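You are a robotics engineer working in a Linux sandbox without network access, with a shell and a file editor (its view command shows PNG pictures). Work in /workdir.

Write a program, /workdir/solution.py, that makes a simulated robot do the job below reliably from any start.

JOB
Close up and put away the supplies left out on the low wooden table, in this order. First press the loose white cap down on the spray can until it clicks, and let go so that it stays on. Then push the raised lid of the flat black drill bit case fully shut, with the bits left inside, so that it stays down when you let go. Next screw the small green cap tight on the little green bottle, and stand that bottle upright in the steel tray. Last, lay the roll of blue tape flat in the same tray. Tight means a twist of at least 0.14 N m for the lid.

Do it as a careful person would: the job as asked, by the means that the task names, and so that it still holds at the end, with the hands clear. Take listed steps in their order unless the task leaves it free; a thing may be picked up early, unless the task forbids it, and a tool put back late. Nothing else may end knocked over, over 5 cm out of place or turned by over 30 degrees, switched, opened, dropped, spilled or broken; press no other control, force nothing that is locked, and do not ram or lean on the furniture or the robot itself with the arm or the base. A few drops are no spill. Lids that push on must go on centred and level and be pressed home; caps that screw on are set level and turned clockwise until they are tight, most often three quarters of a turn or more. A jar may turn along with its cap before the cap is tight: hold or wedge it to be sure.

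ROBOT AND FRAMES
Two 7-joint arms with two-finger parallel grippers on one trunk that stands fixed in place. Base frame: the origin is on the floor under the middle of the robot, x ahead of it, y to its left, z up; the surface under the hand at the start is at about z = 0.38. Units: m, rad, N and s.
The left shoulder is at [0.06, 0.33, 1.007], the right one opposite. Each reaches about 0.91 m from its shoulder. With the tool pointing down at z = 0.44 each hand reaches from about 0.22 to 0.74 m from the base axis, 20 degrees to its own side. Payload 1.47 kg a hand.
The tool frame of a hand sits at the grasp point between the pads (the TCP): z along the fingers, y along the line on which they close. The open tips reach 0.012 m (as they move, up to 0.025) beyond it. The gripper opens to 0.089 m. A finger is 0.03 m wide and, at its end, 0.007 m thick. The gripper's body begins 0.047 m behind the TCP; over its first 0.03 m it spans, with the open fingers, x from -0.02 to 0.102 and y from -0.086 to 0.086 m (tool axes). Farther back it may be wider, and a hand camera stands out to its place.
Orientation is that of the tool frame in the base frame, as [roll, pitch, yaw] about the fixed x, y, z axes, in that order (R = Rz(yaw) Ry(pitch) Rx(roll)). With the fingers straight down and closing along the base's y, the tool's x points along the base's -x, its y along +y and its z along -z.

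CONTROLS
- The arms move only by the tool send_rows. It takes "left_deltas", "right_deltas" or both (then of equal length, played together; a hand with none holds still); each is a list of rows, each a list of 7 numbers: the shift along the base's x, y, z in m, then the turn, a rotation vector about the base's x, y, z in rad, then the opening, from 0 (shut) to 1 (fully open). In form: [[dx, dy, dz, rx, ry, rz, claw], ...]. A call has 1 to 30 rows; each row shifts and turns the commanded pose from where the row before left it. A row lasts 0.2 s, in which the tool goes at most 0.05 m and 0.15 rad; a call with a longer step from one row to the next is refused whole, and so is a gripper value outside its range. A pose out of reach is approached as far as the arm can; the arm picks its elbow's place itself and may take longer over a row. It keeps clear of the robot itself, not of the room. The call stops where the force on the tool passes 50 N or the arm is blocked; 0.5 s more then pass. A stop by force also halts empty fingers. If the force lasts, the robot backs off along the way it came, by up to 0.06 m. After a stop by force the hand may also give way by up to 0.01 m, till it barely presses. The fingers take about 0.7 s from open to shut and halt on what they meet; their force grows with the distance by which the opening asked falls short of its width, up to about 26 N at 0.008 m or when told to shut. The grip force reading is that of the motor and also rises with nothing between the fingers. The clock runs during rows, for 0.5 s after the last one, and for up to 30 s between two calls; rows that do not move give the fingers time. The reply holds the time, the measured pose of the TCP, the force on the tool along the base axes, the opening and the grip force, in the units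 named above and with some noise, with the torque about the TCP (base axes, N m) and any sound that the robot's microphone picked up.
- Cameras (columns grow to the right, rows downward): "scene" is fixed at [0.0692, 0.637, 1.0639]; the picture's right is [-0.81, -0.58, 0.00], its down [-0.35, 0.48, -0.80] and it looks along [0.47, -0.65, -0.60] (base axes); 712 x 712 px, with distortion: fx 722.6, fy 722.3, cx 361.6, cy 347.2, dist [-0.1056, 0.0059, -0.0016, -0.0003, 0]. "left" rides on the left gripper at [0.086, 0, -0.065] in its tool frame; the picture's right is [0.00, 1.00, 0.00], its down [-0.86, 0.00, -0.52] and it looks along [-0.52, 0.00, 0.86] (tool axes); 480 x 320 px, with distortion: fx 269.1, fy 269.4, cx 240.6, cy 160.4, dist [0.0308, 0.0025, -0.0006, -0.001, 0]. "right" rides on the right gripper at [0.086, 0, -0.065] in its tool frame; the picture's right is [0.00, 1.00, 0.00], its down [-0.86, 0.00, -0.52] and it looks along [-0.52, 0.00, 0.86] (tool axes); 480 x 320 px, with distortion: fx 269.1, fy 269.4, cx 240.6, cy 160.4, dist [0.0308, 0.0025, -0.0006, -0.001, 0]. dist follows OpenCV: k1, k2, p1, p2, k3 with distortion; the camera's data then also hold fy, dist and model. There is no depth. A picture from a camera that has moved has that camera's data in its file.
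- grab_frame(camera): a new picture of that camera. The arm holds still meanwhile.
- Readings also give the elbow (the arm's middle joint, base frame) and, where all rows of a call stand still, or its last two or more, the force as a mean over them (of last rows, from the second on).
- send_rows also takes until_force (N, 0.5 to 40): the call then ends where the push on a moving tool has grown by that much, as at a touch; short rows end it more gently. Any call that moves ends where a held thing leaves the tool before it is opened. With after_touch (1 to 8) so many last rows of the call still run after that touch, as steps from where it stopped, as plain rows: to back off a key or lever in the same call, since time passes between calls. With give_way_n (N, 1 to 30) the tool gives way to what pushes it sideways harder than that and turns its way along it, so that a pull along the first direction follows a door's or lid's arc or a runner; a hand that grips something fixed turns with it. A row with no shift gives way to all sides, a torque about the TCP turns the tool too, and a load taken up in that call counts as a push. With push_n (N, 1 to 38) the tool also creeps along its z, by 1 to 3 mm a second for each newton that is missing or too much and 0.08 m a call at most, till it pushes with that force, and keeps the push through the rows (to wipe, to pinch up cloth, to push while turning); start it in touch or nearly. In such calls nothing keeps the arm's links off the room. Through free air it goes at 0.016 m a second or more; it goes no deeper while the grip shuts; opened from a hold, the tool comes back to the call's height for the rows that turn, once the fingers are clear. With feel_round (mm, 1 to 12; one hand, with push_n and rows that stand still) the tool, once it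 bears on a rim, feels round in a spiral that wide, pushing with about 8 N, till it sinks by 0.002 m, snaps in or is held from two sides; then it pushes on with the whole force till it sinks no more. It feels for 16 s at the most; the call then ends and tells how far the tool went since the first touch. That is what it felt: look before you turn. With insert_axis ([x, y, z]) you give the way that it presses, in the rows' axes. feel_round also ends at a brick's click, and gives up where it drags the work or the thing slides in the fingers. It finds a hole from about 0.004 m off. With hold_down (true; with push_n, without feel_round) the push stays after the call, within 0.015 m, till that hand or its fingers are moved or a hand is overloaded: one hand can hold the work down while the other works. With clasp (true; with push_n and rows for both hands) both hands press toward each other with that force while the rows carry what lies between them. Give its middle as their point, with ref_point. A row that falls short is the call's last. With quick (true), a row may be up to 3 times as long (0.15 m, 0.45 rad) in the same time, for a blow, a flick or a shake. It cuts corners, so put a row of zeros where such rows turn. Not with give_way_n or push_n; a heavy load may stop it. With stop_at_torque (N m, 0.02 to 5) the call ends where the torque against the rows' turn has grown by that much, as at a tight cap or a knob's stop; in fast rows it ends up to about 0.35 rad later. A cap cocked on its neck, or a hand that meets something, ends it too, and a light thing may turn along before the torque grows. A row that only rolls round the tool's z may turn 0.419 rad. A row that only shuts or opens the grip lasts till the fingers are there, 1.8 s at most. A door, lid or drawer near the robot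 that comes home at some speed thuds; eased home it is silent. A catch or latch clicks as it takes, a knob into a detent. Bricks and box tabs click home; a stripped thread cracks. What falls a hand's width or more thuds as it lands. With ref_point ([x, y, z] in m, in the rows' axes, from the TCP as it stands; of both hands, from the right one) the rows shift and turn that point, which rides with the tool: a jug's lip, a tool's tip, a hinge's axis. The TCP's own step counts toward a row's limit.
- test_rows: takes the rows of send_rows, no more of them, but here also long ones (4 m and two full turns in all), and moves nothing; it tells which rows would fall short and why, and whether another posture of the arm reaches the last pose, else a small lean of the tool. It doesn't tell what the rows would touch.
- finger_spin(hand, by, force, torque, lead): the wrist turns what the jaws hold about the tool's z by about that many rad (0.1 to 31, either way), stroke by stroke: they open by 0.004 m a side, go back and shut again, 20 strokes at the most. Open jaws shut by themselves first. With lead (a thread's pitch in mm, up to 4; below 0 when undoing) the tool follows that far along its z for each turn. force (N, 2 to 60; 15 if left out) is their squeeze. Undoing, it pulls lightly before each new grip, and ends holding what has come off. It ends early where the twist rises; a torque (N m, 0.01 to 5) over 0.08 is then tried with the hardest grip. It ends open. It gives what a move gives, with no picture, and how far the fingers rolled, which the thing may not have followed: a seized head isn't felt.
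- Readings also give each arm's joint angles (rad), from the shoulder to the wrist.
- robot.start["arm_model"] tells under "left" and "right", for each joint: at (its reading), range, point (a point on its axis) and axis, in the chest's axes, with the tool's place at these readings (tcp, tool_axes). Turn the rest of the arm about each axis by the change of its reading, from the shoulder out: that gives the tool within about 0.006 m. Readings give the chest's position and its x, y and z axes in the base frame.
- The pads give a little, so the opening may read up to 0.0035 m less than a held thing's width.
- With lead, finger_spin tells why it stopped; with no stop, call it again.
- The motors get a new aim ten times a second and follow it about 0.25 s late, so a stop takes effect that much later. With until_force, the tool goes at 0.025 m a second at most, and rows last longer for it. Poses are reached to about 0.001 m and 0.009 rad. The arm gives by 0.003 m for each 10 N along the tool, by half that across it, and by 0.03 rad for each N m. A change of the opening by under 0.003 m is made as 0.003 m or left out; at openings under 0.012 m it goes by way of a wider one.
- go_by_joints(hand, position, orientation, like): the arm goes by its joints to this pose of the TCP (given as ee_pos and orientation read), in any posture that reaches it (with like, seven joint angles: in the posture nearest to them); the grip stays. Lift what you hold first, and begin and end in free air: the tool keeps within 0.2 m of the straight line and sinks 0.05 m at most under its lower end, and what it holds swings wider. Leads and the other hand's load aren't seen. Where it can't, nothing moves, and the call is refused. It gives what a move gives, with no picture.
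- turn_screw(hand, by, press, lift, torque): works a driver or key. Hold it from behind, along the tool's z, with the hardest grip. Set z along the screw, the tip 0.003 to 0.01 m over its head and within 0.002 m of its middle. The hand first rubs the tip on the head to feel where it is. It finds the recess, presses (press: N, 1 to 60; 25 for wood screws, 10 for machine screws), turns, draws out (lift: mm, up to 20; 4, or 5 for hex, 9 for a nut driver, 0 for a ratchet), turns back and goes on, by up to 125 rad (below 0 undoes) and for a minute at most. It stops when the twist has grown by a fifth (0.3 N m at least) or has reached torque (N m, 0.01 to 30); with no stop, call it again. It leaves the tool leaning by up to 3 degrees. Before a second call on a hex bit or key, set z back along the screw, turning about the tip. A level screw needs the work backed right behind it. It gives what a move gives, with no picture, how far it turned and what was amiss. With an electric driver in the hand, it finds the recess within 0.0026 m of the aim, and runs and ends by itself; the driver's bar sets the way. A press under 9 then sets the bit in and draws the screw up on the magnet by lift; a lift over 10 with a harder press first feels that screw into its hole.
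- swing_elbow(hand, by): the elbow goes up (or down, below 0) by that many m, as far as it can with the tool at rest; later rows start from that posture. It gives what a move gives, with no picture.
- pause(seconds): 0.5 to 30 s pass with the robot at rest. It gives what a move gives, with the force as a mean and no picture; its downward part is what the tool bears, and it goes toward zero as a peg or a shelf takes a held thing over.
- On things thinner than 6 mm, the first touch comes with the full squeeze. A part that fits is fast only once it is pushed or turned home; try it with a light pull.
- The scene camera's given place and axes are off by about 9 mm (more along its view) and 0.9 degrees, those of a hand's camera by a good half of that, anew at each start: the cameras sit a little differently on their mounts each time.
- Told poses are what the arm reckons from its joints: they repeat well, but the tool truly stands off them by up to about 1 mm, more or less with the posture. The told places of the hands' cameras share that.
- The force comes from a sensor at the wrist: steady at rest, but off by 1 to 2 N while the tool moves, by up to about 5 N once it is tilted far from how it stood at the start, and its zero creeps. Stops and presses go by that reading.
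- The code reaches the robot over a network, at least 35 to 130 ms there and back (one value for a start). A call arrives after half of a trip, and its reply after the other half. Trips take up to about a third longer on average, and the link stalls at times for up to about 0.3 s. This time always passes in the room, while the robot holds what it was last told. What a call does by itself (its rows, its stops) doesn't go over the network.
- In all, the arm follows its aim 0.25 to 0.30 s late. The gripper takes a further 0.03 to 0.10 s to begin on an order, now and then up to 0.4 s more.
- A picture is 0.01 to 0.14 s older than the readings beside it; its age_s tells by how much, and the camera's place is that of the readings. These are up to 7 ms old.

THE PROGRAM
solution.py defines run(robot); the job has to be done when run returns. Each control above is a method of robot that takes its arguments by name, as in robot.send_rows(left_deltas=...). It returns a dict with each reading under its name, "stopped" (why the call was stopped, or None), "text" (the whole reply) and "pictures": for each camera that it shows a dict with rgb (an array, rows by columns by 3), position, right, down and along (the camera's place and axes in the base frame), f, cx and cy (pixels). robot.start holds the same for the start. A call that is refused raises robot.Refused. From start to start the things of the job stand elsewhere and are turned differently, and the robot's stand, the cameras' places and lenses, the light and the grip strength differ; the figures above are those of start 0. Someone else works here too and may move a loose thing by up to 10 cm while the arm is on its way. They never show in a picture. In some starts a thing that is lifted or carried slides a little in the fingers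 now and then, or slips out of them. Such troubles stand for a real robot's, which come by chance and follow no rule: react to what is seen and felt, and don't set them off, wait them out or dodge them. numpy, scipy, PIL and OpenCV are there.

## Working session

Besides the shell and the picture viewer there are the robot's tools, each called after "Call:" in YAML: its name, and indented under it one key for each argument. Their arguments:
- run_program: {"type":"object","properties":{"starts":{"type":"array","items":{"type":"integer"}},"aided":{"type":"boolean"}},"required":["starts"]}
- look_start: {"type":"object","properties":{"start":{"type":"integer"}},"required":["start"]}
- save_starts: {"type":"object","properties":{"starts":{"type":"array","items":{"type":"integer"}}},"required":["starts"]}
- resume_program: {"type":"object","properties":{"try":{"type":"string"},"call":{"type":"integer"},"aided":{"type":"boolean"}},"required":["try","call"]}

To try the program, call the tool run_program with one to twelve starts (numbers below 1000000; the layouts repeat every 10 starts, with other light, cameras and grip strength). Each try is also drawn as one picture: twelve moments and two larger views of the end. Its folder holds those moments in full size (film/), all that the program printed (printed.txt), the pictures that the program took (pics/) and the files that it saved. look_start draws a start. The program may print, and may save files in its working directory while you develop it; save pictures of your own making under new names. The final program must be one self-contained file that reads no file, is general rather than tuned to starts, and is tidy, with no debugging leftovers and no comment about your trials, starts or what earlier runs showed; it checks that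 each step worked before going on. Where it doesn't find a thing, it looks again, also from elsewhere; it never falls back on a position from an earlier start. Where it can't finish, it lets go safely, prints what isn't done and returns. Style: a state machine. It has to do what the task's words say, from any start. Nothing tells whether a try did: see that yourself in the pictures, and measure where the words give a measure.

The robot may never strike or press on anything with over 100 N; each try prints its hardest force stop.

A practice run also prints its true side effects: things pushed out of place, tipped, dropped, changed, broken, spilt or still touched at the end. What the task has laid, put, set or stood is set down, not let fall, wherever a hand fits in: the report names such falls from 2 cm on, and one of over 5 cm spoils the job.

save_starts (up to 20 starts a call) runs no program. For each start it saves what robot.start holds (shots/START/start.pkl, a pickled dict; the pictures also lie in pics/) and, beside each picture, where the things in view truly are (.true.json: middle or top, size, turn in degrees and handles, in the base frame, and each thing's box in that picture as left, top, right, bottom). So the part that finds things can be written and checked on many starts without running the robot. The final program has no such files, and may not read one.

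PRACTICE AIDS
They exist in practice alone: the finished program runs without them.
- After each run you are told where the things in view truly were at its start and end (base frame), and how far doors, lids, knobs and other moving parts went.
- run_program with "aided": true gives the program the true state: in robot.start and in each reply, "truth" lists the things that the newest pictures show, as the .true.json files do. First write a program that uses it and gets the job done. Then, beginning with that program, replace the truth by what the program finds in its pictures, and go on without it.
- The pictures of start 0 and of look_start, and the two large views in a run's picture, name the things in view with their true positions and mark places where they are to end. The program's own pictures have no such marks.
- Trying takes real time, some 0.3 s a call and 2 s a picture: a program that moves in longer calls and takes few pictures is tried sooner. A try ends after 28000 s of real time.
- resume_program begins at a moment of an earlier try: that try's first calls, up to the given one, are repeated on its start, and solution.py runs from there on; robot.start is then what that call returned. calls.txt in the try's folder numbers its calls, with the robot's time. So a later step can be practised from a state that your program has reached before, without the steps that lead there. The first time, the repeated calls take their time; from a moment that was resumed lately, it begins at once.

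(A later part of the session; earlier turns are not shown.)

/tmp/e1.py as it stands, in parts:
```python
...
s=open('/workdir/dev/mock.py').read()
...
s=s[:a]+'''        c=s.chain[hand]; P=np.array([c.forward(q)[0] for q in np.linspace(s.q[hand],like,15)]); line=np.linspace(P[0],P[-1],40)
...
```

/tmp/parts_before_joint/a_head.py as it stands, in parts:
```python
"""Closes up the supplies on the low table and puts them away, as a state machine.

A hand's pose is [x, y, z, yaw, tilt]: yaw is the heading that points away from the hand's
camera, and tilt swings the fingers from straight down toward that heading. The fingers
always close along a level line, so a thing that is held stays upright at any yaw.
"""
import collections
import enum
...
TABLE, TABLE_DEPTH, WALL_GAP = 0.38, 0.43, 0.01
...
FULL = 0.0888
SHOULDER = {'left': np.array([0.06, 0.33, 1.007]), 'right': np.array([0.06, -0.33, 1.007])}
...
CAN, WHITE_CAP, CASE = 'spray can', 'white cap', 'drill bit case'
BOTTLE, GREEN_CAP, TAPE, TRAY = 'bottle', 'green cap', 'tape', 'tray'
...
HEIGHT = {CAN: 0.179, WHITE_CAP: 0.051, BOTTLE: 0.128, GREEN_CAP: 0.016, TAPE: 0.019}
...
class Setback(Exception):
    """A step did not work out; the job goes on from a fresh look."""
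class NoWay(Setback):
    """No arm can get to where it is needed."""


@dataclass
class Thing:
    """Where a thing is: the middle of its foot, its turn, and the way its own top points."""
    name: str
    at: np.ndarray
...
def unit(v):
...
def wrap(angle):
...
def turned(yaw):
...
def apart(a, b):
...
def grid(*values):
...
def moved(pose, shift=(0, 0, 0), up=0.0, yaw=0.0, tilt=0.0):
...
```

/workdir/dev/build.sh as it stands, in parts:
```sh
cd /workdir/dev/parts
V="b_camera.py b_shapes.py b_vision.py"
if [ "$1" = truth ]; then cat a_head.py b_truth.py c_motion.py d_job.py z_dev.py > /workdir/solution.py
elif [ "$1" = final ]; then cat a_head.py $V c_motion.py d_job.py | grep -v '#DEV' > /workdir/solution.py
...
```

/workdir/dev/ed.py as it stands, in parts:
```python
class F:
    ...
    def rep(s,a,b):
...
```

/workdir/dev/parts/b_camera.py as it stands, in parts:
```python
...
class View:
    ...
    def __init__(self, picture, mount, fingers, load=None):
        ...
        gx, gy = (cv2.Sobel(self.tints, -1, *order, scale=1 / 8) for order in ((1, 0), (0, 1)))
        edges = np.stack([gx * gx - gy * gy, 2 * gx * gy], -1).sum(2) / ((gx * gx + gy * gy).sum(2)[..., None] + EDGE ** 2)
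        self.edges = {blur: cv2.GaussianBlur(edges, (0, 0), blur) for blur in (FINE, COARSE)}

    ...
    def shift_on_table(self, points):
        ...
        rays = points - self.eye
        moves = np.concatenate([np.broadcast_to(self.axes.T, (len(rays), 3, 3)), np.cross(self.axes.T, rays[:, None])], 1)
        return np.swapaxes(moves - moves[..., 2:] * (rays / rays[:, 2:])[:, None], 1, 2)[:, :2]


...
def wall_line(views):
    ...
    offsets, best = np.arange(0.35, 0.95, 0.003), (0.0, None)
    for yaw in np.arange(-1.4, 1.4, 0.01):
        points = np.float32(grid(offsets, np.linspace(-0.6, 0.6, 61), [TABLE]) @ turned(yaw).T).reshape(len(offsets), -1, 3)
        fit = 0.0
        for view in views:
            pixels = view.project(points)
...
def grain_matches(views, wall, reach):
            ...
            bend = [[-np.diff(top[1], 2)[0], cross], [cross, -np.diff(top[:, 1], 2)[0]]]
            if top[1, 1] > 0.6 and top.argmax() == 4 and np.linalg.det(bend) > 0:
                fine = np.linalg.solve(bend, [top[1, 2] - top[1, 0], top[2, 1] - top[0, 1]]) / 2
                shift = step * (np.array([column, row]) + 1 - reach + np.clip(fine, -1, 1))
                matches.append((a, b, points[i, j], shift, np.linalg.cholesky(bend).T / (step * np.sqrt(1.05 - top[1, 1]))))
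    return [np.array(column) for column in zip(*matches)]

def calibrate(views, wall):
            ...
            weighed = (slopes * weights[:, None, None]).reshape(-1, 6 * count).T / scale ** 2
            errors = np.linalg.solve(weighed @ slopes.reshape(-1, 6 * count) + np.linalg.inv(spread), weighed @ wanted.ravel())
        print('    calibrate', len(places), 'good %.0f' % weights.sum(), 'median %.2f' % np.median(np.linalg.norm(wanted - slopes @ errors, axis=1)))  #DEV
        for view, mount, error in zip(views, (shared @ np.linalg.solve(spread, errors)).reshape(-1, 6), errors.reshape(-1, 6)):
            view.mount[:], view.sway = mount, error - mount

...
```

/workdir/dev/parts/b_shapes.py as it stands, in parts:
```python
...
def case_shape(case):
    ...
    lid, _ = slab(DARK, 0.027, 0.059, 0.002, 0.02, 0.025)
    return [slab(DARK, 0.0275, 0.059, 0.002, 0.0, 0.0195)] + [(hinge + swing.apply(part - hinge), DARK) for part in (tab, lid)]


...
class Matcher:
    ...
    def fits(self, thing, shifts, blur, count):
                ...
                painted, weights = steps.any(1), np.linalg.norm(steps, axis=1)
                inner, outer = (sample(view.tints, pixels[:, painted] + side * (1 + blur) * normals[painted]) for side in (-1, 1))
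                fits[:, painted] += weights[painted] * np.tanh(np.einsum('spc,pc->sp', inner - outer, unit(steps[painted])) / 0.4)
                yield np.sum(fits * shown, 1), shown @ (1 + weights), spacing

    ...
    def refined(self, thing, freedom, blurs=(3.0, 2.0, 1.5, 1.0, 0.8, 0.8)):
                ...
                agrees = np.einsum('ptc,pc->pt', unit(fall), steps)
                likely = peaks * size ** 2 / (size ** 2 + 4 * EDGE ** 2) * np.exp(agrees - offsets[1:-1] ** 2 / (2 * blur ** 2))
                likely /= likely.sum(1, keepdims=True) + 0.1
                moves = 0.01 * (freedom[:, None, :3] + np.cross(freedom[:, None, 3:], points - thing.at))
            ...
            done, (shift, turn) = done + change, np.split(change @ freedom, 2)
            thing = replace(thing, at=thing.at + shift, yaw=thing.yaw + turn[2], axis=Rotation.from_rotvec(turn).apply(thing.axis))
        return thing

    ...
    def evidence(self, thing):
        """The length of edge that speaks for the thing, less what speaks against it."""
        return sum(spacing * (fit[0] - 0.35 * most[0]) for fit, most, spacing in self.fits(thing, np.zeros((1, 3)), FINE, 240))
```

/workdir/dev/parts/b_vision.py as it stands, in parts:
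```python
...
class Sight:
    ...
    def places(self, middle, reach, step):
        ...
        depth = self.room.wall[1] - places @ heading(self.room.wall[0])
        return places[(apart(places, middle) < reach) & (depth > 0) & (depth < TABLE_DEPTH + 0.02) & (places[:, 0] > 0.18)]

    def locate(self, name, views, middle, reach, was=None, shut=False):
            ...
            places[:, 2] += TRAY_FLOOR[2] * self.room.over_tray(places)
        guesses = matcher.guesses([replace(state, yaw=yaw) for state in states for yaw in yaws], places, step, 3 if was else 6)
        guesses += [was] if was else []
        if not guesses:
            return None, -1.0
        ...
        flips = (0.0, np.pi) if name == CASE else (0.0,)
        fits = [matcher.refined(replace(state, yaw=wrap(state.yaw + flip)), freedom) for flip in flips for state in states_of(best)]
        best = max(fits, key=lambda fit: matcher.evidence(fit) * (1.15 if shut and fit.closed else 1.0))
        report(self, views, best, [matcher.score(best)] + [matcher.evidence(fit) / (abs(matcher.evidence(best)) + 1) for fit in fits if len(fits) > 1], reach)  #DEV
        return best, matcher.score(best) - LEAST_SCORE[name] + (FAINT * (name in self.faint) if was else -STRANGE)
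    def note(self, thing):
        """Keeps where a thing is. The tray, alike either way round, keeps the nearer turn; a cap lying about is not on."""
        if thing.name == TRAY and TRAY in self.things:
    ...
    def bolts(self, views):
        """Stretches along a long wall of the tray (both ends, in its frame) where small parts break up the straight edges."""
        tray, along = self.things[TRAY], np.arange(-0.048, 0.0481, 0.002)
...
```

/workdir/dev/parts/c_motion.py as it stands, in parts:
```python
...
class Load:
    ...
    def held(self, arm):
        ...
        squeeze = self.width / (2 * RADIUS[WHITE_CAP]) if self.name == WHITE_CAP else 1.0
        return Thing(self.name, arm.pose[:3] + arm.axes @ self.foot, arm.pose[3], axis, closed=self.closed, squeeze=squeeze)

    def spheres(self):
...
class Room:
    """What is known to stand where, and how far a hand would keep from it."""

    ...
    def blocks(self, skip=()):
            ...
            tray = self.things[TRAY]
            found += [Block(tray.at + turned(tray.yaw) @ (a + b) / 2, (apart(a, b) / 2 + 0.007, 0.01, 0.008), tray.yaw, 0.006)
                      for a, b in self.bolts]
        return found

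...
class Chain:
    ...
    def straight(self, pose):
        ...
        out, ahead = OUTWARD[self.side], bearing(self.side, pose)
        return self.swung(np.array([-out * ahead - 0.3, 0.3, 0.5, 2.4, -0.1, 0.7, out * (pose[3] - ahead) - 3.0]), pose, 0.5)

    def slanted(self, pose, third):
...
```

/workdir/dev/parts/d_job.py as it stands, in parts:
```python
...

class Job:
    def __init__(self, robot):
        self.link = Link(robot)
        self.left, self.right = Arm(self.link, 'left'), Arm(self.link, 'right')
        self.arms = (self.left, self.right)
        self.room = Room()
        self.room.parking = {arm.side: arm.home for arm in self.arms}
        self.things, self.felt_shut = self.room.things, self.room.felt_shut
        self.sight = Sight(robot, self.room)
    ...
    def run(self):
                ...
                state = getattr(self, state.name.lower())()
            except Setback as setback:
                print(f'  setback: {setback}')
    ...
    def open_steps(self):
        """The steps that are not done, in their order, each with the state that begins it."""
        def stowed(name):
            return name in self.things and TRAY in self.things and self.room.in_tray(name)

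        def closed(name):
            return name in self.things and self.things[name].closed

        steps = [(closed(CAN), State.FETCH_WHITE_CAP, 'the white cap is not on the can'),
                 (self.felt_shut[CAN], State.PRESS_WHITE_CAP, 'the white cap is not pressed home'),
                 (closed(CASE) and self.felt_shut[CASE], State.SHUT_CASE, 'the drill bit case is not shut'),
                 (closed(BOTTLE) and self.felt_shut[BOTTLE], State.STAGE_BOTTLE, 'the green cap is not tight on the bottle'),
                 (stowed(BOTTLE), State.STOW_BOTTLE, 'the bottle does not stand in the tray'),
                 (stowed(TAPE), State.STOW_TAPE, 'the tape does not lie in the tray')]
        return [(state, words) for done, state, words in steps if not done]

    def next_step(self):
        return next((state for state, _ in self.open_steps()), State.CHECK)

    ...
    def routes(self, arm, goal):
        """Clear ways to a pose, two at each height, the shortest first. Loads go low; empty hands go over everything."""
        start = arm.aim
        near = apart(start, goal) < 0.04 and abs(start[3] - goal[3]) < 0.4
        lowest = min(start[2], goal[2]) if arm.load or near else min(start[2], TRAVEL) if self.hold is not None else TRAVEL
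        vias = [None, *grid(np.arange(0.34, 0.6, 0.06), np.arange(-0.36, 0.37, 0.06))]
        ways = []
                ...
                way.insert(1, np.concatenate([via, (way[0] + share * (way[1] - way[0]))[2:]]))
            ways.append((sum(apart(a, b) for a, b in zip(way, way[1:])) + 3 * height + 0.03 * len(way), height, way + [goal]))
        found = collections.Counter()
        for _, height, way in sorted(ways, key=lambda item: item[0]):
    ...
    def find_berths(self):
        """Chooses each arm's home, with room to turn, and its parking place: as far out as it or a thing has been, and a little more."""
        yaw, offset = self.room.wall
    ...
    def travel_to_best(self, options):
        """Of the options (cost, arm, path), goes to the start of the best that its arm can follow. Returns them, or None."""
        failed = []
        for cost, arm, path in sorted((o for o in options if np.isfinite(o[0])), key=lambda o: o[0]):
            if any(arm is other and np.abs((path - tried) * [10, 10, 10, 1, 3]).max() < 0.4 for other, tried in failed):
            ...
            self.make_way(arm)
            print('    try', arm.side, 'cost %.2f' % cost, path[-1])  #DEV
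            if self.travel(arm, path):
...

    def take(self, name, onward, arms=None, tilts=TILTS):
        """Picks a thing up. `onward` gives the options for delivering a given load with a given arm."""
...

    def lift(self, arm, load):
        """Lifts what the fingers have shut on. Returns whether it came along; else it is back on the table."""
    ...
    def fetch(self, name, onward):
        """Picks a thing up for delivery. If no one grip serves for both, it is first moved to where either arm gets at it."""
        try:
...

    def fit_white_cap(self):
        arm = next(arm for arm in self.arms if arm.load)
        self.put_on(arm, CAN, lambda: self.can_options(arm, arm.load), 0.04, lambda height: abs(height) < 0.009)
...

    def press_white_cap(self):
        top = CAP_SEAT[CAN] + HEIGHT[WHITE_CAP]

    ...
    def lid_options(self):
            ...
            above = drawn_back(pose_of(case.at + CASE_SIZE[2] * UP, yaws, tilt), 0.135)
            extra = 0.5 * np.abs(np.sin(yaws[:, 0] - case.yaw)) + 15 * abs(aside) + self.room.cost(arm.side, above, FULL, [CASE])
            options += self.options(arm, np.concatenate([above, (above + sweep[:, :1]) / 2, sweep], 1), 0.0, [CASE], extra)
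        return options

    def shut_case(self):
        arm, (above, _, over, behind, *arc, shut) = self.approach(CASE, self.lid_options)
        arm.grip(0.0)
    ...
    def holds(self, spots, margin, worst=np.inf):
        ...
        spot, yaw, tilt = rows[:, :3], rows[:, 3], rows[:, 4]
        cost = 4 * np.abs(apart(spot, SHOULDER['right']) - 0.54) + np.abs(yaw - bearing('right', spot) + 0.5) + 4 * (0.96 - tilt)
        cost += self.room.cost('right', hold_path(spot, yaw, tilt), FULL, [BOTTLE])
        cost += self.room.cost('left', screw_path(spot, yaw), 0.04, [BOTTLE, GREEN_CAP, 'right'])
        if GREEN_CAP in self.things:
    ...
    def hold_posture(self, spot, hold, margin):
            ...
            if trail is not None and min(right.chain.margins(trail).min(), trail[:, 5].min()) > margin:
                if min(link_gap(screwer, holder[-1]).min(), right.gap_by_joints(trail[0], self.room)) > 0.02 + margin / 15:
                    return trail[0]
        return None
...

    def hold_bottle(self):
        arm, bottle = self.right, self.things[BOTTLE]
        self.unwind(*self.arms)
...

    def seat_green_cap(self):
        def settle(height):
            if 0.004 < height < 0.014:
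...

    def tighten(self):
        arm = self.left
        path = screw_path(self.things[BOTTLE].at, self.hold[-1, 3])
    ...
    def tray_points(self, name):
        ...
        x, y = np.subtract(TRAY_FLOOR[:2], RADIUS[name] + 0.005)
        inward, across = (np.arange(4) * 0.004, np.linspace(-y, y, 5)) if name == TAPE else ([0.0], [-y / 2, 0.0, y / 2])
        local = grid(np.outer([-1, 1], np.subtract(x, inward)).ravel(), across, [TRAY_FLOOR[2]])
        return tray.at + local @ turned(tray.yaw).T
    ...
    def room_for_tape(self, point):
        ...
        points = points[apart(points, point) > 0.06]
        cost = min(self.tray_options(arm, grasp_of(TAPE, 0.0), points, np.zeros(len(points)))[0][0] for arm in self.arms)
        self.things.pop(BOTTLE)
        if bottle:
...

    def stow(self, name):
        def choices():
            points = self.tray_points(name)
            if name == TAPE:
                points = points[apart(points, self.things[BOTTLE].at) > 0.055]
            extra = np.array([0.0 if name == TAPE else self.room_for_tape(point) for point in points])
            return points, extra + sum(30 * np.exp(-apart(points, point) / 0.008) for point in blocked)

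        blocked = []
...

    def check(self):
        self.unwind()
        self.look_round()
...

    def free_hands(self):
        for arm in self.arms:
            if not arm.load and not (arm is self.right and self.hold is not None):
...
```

```bash
cd /workdir/dev; cp -r parts /tmp/parts_bak; python3 - <<'E'
from ed import F
f=F('a_head.py')
f.rep('''"""Closes up the supplies on the low table and puts them away, as a state machine.

''','''"""Closes up the supplies on the low table and puts them away, as a state machine.

The hands' cameras find the things by fitting their shapes to edges. Each state of `Job` does one
step and checks it by sight, touch or sound; after a setback the hands are freed, the table is
surveyed anew, and the job goes on at the first step that is not done.

''')
f=F('b_camera.py')
f.rep("""        edges = np.stack([gx * gx - gy * gy, 2 * gx * gy], -1).sum(2) / ((gx * gx + gy * gy).sum(2)[..., None] + EDGE ** 2)
""","""        strength = (gx * gx + gy * gy).sum(2)[..., None] + EDGE ** 2
        edges = np.stack([gx * gx - gy * gy, 2 * gx * gy], -1).sum(2) / strength
""")
f.rep("""        moves = np.concatenate([np.broadcast_to(self.axes.T, (len(rays), 3, 3)), np.cross(self.axes.T, rays[:, None])], 1)
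""","""        shifts, turns = np.broadcast_to(self.axes.T, (len(rays), 3, 3)), np.cross(self.axes.T, rays[:, None])
        moves = np.concatenate([shifts, turns], 1)
""")
f.rep("""    for yaw in np.arange(-1.4, 1.4, 0.01):
        points = np.float32(grid(offsets, np.linspace(-0.6, 0.6, 61), [TABLE]) @ turned(yaw).T).reshape(len(offsets), -1, 3)
        fit = 0.0
""","""    lines = grid(offsets, np.linspace(-0.6, 0.6, 61), [TABLE]).reshape(len(offsets), -1, 3)
    for yaw in np.arange(-1.4, 1.4, 0.01):
        points, fit = np.float32(lines @ turned(yaw).T), 0.0
""")
f.rep("""                matches.append((a, b, points[i, j], shift, np.linalg.cholesky(bend).T / (step * np.sqrt(1.05 - top[1, 1]))))
""","""                sharpness = np.linalg.cholesky(bend).T / (step * np.sqrt(1.05 - top[1, 1]))
                matches.append((a, b, points[i, j], shift, sharpness))
""")
f.rep("""            errors = np.linalg.solve(weighed @ slopes.reshape(-1, 6 * count) + np.linalg.inv(spread), weighed @ wanted.ravel())
""","""            square = weighed @ slopes.reshape(-1, 6 * count) + np.linalg.inv(spread)
            errors = np.linalg.solve(square, weighed @ wanted.ravel())
""")
f.rep("""        for view, mount, error in zip(views, (shared @ np.linalg.solve(spread, errors)).reshape(-1, 6), errors.reshape(-1, 6)):
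""","""        mounts = shared @ np.linalg.solve(spread, errors)
        for view, mount, error in zip(views, mounts.reshape(-1, 6), errors.reshape(-1, 6)):
""")
f=F('b_shapes.py')
f.rep("""    return [slab(DARK, 0.0275, 0.059, 0.002, 0.0, 0.0195)] + [(hinge + swing.apply(part - hinge), DARK) for part in (tab, lid)]
""","""    box = slab(DARK, 0.0275, 0.059, 0.002, 0.0, 0.0195)
    return [box] + [(hinge + swing.apply(part - hinge), DARK) for part in (tab, lid)]
""")
f.rep("""                inner, outer = (sample(view.tints, pixels[:, painted] + side * (1 + blur) * normals[painted]) for side in (-1, 1))
                fits[:, painted] += weights[painted] * np.tanh(np.einsum('spc,pc->sp', inner - outer, unit(steps[painted])) / 0.4)
""","""                outward = (1 + blur) * normals[painted]
                inner, outer = (sample(view.tints, pixels[:, painted] + side * outward) for side in (-1, 1))
                agrees = np.einsum('spc,pc->sp', inner - outer, unit(steps[painted]))
                fits[:, painted] += weights[painted] * np.tanh(agrees / 0.4)
""")
f.rep("""                likely = peaks * size ** 2 / (size ** 2 + 4 * EDGE ** 2) * np.exp(agrees - offsets[1:-1] ** 2 / (2 * blur ** 2))
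""","""                strong = peaks * size ** 2 / (size ** 2 + 4 * EDGE ** 2)
                likely = strong * np.exp(agrees - offsets[1:-1] ** 2 / (2 * blur ** 2))
""")
f.rep("""            thing = replace(thing, at=thing.at + shift, yaw=thing.yaw + turn[2], axis=Rotation.from_rotvec(turn).apply(thing.axis))
""","""            axis = Rotation.from_rotvec(turn).apply(thing.axis)
            thing = replace(thing, at=thing.at + shift, yaw=thing.yaw + turn[2], axis=axis)
""")
f.rep("""        return sum(spacing * (fit[0] - 0.35 * most[0]) for fit, most, spacing in self.fits(thing, np.zeros((1, 3)), FINE, 240))
""","""        fits = self.fits(thing, np.zeros((1, 3)), FINE, 240)
        return sum(spacing * (fit[0] - 0.35 * most[0]) for fit, most, spacing in fits)
""")
f=F('b_vision.py')
f.rep("""        return places[(apart(places, middle) < reach) & (depth > 0) & (depth < TABLE_DEPTH + 0.02) & (places[:, 0] > 0.18)]
""","""        on_table = (depth > 0) & (depth < TABLE_DEPTH + 0.02) & (places[:, 0] > 0.18)
        return places[on_table & (apart(places, middle) < reach)]
""")
f.rep("""        guesses = matcher.guesses([replace(state, yaw=yaw) for state in states for yaw in yaws], places, step, 3 if was else 6)
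        guesses += [was] if was else []
""","""        variants = [replace(state, yaw=yaw) for state in states for yaw in yaws]
        guesses = matcher.guesses(variants, places, step, 3 if was else 6) + ([was] if was else [])
""")
f.rep("""        fits = [matcher.refined(replace(state, yaw=wrap(state.yaw + flip)), freedom) for flip in flips for state in states_of(best)]
""","""        fits = [matcher.refined(replace(state, yaw=wrap(state.yaw + flip)), freedom)
                for flip in flips for state in states_of(best)]
""")
f.rep('''"""Keeps where a thing is. The tray, alike either way round, keeps the nearer turn; a cap lying about is not on."""''','''"""Keeps where a thing is. The tray keeps the nearer of its two like turns; a cap lying about is not on."""''')
f.rep('''"""Stretches along a long wall of the tray (both ends, in its frame) where small parts break up the straight edges."""''','''"""Stretches of the tray's long wall (both ends, in its frame) where small parts break up the edges."""''')
f=F('c_motion.py')
f.rep("""        return Thing(self.name, arm.pose[:3] + arm.axes @ self.foot, arm.pose[3], axis, closed=self.closed, squeeze=squeeze)
""","""        at = arm.pose[:3] + arm.axes @ self.foot
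        return Thing(self.name, at, arm.pose[3], axis, closed=self.closed, squeeze=squeeze)
""")
f.rep("""            found += [Block(tray.at + turned(tray.yaw) @ (a + b) / 2, (apart(a, b) / 2 + 0.007, 0.01, 0.008), tray.yaw, 0.006)
                      for a, b in self.bolts]
""","""            for a, b in self.bolts:
                middle = tray.at + turned(tray.yaw) @ (a + b) / 2
                found.append(Block(middle, (apart(a, b) / 2 + 0.007, 0.01, 0.008), tray.yaw, 0.006))
""")
f.rep("""        return self.swung(np.array([-out * ahead - 0.3, 0.3, 0.5, 2.4, -0.1, 0.7, out * (pose[3] - ahead) - 3.0]), pose, 0.5)
""","""        rough = np.array([-out * ahead - 0.3, 0.3, 0.5, 2.4, -0.1, 0.7, out * (pose[3] - ahead) - 3.0])
        return self.swung(rough, pose, 0.5)
""")
f.rep('''    """What is known to stand where, and how far a hand would keep from it."""''','''    """What is known to stand where, what has been felt to be shut, and how far a hand would keep from things."""''')
f=F('d_job.py')
f.span("        def stowed(name):","        return [(state, words)",'''        def stowed(name):
            return name in self.things and TRAY in self.things and self.room.in_tray(name)

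        def closed(name):
            return name in self.things and self.things[name].closed

        def fast(name):
            return closed(name) and self.felt_shut[name]

        steps = [(closed(CAN), State.FETCH_WHITE_CAP, 'the white cap is not on the can'),
                 (fast(CAN), State.PRESS_WHITE_CAP, 'the white cap is not pressed home'),
                 (fast(CASE), State.SHUT_CASE, 'the drill bit case is not shut'),
                 (fast(BOTTLE), State.STAGE_BOTTLE, 'the green cap is not tight on the bottle'),
                 (stowed(BOTTLE), State.STOW_BOTTLE, 'the bottle does not stand in the tray'),
                 (stowed(TAPE), State.STOW_TAPE, 'the tape does not lie in the tray')]
''')
f.rep('''"""Clear ways to a pose, two at each height, the shortest first. Loads go low; empty hands go over everything."""''','''"""Clear ways to a pose, two at each height, the shortest first. Loads go low, empty hands high."""''')
f.rep("""        lowest = min(start[2], goal[2]) if arm.load or near else min(start[2], TRAVEL) if self.hold is not None else TRAVEL
""","""        if arm.load or near:
            lowest = min(start[2], goal[2])
        else:
            lowest = TRAVEL if self.hold is None else min(start[2], TRAVEL)
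""")
f.rep("""            ways.append((sum(apart(a, b) for a, b in zip(way, way[1:])) + 3 * height + 0.03 * len(way), height, way + [goal]))
""","""            length = sum(apart(a, b) for a, b in zip(way, way[1:]))
            ways.append((length + 3 * height + 0.03 * len(way), height, way + [goal]))
""")
f.rep('''"""Chooses each arm's home, with room to turn, and its parking place: as far out as it or a thing has been, and a little more."""''','''"""Chooses each arm's home and parking place, little farther out than it or a thing has been."""''')
f.rep('''"""Of the options (cost, arm, path), goes to the start of the best that its arm can follow. Returns them, or None."""''','''"""Goes to the start of the best option that can be followed. Returns its arm and path, or None."""''')
f.rep('''"""Picks a thing up for delivery. If no one grip serves for both, it is first moved to where either arm gets at it."""''','''"""Picks a thing up for delivery. If no one grip serves, it is first moved to where either arm gets at it."""''')
f.rep("""            extra = 0.5 * np.abs(np.sin(yaws[:, 0] - case.yaw)) + 15 * abs(aside) + self.room.cost(arm.side, above, FULL, [CASE])
            options += self.options(arm, np.concatenate([above, (above + sweep[:, :1]) / 2, sweep], 1), 0.0, [CASE], extra)
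""","""            extra = 0.5 * np.abs(np.sin(yaws[:, 0] - case.yaw)) + 15 * abs(aside)
            extra += self.room.cost(arm.side, above, FULL, [CASE])
            paths = np.concatenate([above, (above + sweep[:, :1]) / 2, sweep], 1)
            options += self.options(arm, paths, 0.0, [CASE], extra)
""")
f.rep("""        cost = 4 * np.abs(apart(spot, SHOULDER['right']) - 0.54) + np.abs(yaw - bearing('right', spot) + 0.5) + 4 * (0.96 - tilt)
""","""        cost = 4 * np.abs(apart(spot, SHOULDER['right']) - 0.54)
        cost += np.abs(yaw - bearing('right', spot) + 0.5) + 4 * (0.96 - tilt)
""")
f.rep("""                if min(link_gap(screwer, holder[-1]).min(), right.gap_by_joints(trail[0], self.room)) > 0.02 + margin / 15:
""","""                gap = min(link_gap(screwer, holder[-1]).min(), right.gap_by_joints(trail[0], self.room))
                if gap > 0.02 + margin / 15:
""")
f.rep("""        inward, across = (np.arange(4) * 0.004, np.linspace(-y, y, 5)) if name == TAPE else ([0.0], [-y / 2, 0.0, y / 2])
""","""        inward = np.arange(4 if name == TAPE else 1) * 0.004
        across = np.linspace(-y, y, 5) if name == TAPE else [-y / 2, 0.0, y / 2]
""")
f.rep("""        cost = min(self.tray_options(arm, grasp_of(TAPE, 0.0), points, np.zeros(len(points)))[0][0] for arm in self.arms)
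""","""        load, extra = grasp_of(TAPE, 0.0), np.zeros(len(points))
        cost = min(self.tray_options(arm, load, points, extra)[0][0] for arm in self.arms)
""")
f.span("    def take(self, name, onward","    def lift(self, arm, load):",'''    def grasp_options(self, name, arm, tilt, onward):
        """Options for taking a thing with this arm and tilt, counting what its delivery would then cost."""
        load = grasp_of(name, tilt, self.things[name].closed)
        paths = self.placings(arm, load, self.things[name].at, 0.07)
        extra, _, delivery = onward(arm, load)[0]
        extra += (4 * tilt if HEIGHT[name] < 0.03 else 0.0) + 0.06 * np.abs(paths[:, 0, 3] - delivery[0, 3])
        extra += self.room.cost(arm.side, paths[:, -1:], load.width, [name]) / 2
        grasps = self.options(arm, paths, min(load.width + 0.024, FULL), [name], extra)
        least, _, grasp = grasps[0]
        if not np.isfinite(least):
            return []
        lifted = moved(grasp[-1], up=delivery[0, 2] - grasp[-1, 2])
        trail, _ = arm.trail(arm.joints, [arm.aim, *grasp, lifted, *delivery], self.room, gap=0.02)
        winding = 4.0 if trail is None else max(abs(trail[-1, 4]) - 1.0, 0.0)
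        return [(cost + winding, arm, path) for cost, _, path in grasps]

    def take(self, name, onward, arms=None, tilts=TILTS):
        """Picks a thing up. `onward` gives the options for delivering a given load with a given arm."""
        def plan():
            ways = itertools.product(arms or self.arms, tilts)
            return [option for arm, tilt in ways for option in self.grasp_options(name, arm, tilt, onward)]

        for _ in range(3):
            self.left.width = self.right.width = FULL
            arm, path = self.approach(name, plan)
            load = grasp_of(name, path[-1, 4], self.things[name].closed)
            arm.width = min(load.width + 0.024, FULL)
            if self.close_in(arm, name, path[1::2]):
                arm.settle(load.pose_at(self.things[name].at, path[-1, 3]))
                width = arm.grip(0.0)
                gripped = -0.2 * load.width - 0.002 < width - load.width < 0.008
                if gripped and self.lift(arm, replace(load, width=width)):
                    return arm
                arm.grip(load.width + 0.024)
            arm.go(moved(arm.aim, up=path[0, 2] - arm.aim[2]))
        raise Setback(f'the {name} cannot be gripped')

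''')
# docstrings of the states
for head,doc in [("    def fit_white_cap(self):\n","Sets the cap on the can, presses it till it snaps, lets go and sees that it stays."),
 ("    def press_white_cap(self):\n","Presses home, with shut fingers, a cap that is on the can but was not heard to snap."),
 ("    def shut_case(self):\n","Sweeps the lid over, presses it down, and checks it by its height and by sight."),
 ("    def hold_bottle(self):\n","Takes the standing bottle by its body with the right hand, and gets the left one ready to screw."),
 ("    def seat_green_cap(self):\n","Lowers the cap on the neck; where it lands on the rim, it feels round till it sinks."),
 ("    def tighten(self):\n","Turns the cap clockwise, stroke by stroke, till the wrist feels the twist of a tight cap."),
 ("    def stow(self, name):\n","Takes a thing and sets it on the tray's floor, on another place if something is in the way."),
 ("    def check(self):\n","Looks over the whole table once more, with the hands clear of it."),
 ("    def free_hands(self):\n","Lets go of the bottle, sets down what is held, and parks both hands open."),
 ("class Job:\n",None)]:
    if doc: f.rep(head,head+'        """'+doc+'"""\n')
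f.rep("class Job:\n",'''class Job:
    """The state machine: each state is a method of the same name that returns the next state.

    `hold` is the path on which the right hand came to hold the bottle, while it does;
    `awkward` lists the places at which that hold has failed.
    """

''')
E
sh build.sh final; awk 'length>120 {print FNR": "$0}' ../solution.py; wc -l ../solution.py; sh mk1.sh 3 8 123 27 2>&1 | grep case=
python3 - <<'E'
import ast,re,collections
src=open('/workdir/solution.py').read(); t=ast.parse(src)
names=collections.Counter(re.findall(r'[A-Za-z_]\w*',src))
for n in ast.walk(t):
    if isinstance(n,(ast.FunctionDef,ast.ClassDef)) and names[n.name]<2 and n.name.upper() not in names: print('unused def',n.name)
    if isinstance(n,ast.Name) and isinstance(n.ctx,ast.Store) and names[n.id]<2: print('unused',n.id,n.lineno)
    if isinstance(n,ast.Attribute) and isinstance(n.ctx,ast.Store) and names[n.attr]<2: print('unused attr',n.attr)
    if isinstance(n,(ast.Import,ast.ImportFrom)):
        for a in n.names:
            if names[a.asname or a.name]<2: print('unused import',a.name)
    if isinstance(n,ast.FunctionDef):
        loads={x.id for x in ast.walk(n) if isinstance(x,ast.Name) and isinstance(x.ctx,ast.Load)}
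        for x in ast.walk(n):
            if isinstance(x,ast.Name) and isinstance(x.ctx,ast.Store) and x.id not in loads and x.id!='_': print('local',n.name,x.id)
        for a in n.args.args:
            if a.arg not in loads and a.arg not in('self','_'): print('arg',n.name,a.arg)
E
```

```text
1887 ../solution.py
3 case=[51, 11] DONE t=320 scoot=149@129 arms=68 calls=189 cpu=17  
8 case=[51, -19] DONE t=303 scoot=60@182 arms=36 calls=188 cpu=11  
123 case=[51, 11] DONE t=298 scoot=113@151 arms=55 calls=184 cpu=26  
27 case=[51, 11] DONE t=349 scoot=142@128 arms=68 calls=207 cpu=19  setback (note) unwind tape | setback (note) relay tape
local travel_to_best cost
```

```bash
cd /workdir/dev; python3 - <<'E'
from ed import F
f=F('d_job.py')
f.rep("""                points = points[apart(points, self.things[BOTTLE].at) > 0.055]
""","""                points = points[apart(points, self.things[BOTTLE].at) > 0.055]
                if not (len(points) and self.room.in_tray(BOTTLE)):
                    raise Setback('the tray is not where it stood')
""")
f=F('b_camera.py')
f.rep("np.linalg.det(bend) > 0:","np.linalg.det(bend) > 1e-8:")
E
cat > fi.py <<'E'
"""fault injection on the mock"""
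import subprocess; subprocess.run('python3 mock.py 0 0',shell=True)
import mock, numpy as np, sys
from mock import S
S.Job.recover=mock._rec
_send=mock.Mock.send_rows; _init=mock.Mock.__init__
def init(s,seed):
    _init(s,seed); s.rng=np.random.default_rng(seed); s.p=[.006,.012,.05][seed%3]
def send(s,**k):
    if s.rng.random()<s.p: raise mock.Refused('injected')
    return _send(s,**k)
mock.Mock.__init__=init; mock.Mock.send_rows=send
_run=S.run
def run(m):
    _run(m); print('HELD AT END',m.held,m.open)
S.run=run
def one(seed):
    r=mock.one(seed); t=open(f'/tmp/mock{seed}.txt').read(); L=t.split('\n')
    return f"{seed} {'DONE' if 'job is done' in t else 'FAIL'} inj={t.count('injected')} other={[l.strip()[9:] for l in L if 'setback:' in l and 'injected' not in l][:4]} {'held' if 'array' in L[-2] else ''} {t[-400:] if 'Traceback' in t else ''}"
from multiprocessing import Pool
with Pool(2) as p:
    for r in p.imap(one,range(int(sys.argv[1]),int(sys.argv[2]))): print(r,flush=True)
E
OMP_NUM_THREADS=1 timeout 570 python3 fi.py 10 46 2>&1 | cut -c1-420
```

```text
10 DONE inj=0 other=[]  
11 FAIL inj=8 other=[]  
12 DONE inj=2 other=[]  
13 DONE inj=4 other=[]  
14 FAIL inj=8 other=[]  
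15 DONE inj=0 other=[]  
16 DONE inj=4 other=[]  
17 FAIL inj=8 other=[]  
18 DONE inj=1 other=[]  
19 DONE inj=2 other=[]  
20 FAIL inj=8 other=[]  
21 DONE inj=1 other=[]  
22 DONE inj=0 other=[]  
23 FAIL inj=8 other=[]  
24 DONE inj=0 other=[]  
25 DONE inj=5 other=[]  
26 FAIL inj=8 other=[]  
27 DONE inj=1 other=[]  
28 DONE inj=0 other=[]  
29 FAIL inj=8 other=[]  
30 DONE inj=0 other=[]  
31 DONE inj=1 other=[]  
32 FAIL inj=8 other=[]  
33 DONE inj=0 other=[]  
34 DONE inj=5 other=[]  
35 FAIL inj=8 other=[]  
36 DONE inj=2 other=[]  
37 DONE inj=2 other=[]  
38 FAIL inj=9 other=[]  
39 DONE inj=0 other=[]  
40 DONE inj=0 other=[]  
41 FAIL inj=8 other=[]  
42 DONE inj=0 other=[]  
43 FAIL inj=8 other=[]  
44 FAIL inj=8 other=[]  
45 DONE inj=1 other=[]  
```

```bash
cd /workdir/dev; python3 - <<'E'
from ed import F
f=F('a_head.py')
f.rep('''    """No arm can get to where it is needed."""

''','''    """No arm can get to where it is needed."""


# A reckoning that fails on what was seen is met like any other setback.
TROUBLES = (Setback, ArithmeticError, LookupError, ValueError)

''')
f=F('d_job.py')
f.s=f.s.replace("except Setback as setback:","except TROUBLES as setback:")
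f.rep("for cost, arm, path in sorted((o for o in options if np.isfinite(o[0])), key=lambda o: o[0]):","for _, arm, path in sorted((o for o in options if np.isfinite(o[0])), key=lambda o: o[0]):")
f.rep("print('    try', arm.side, 'cost %.2f' % cost, path[-1])","print('    try', arm.side, 'cost %.2f' % _, path[-1])")
E
sh build.sh final; grep -n "TROUBLES" ../solution.py; sh build.sh vision
```

```text
47:TROUBLES = (Setback, ArithmeticError, LookupError, ValueError)
1188:            except TROUBLES as setback:
1885:            except TROUBLES as setback:
```

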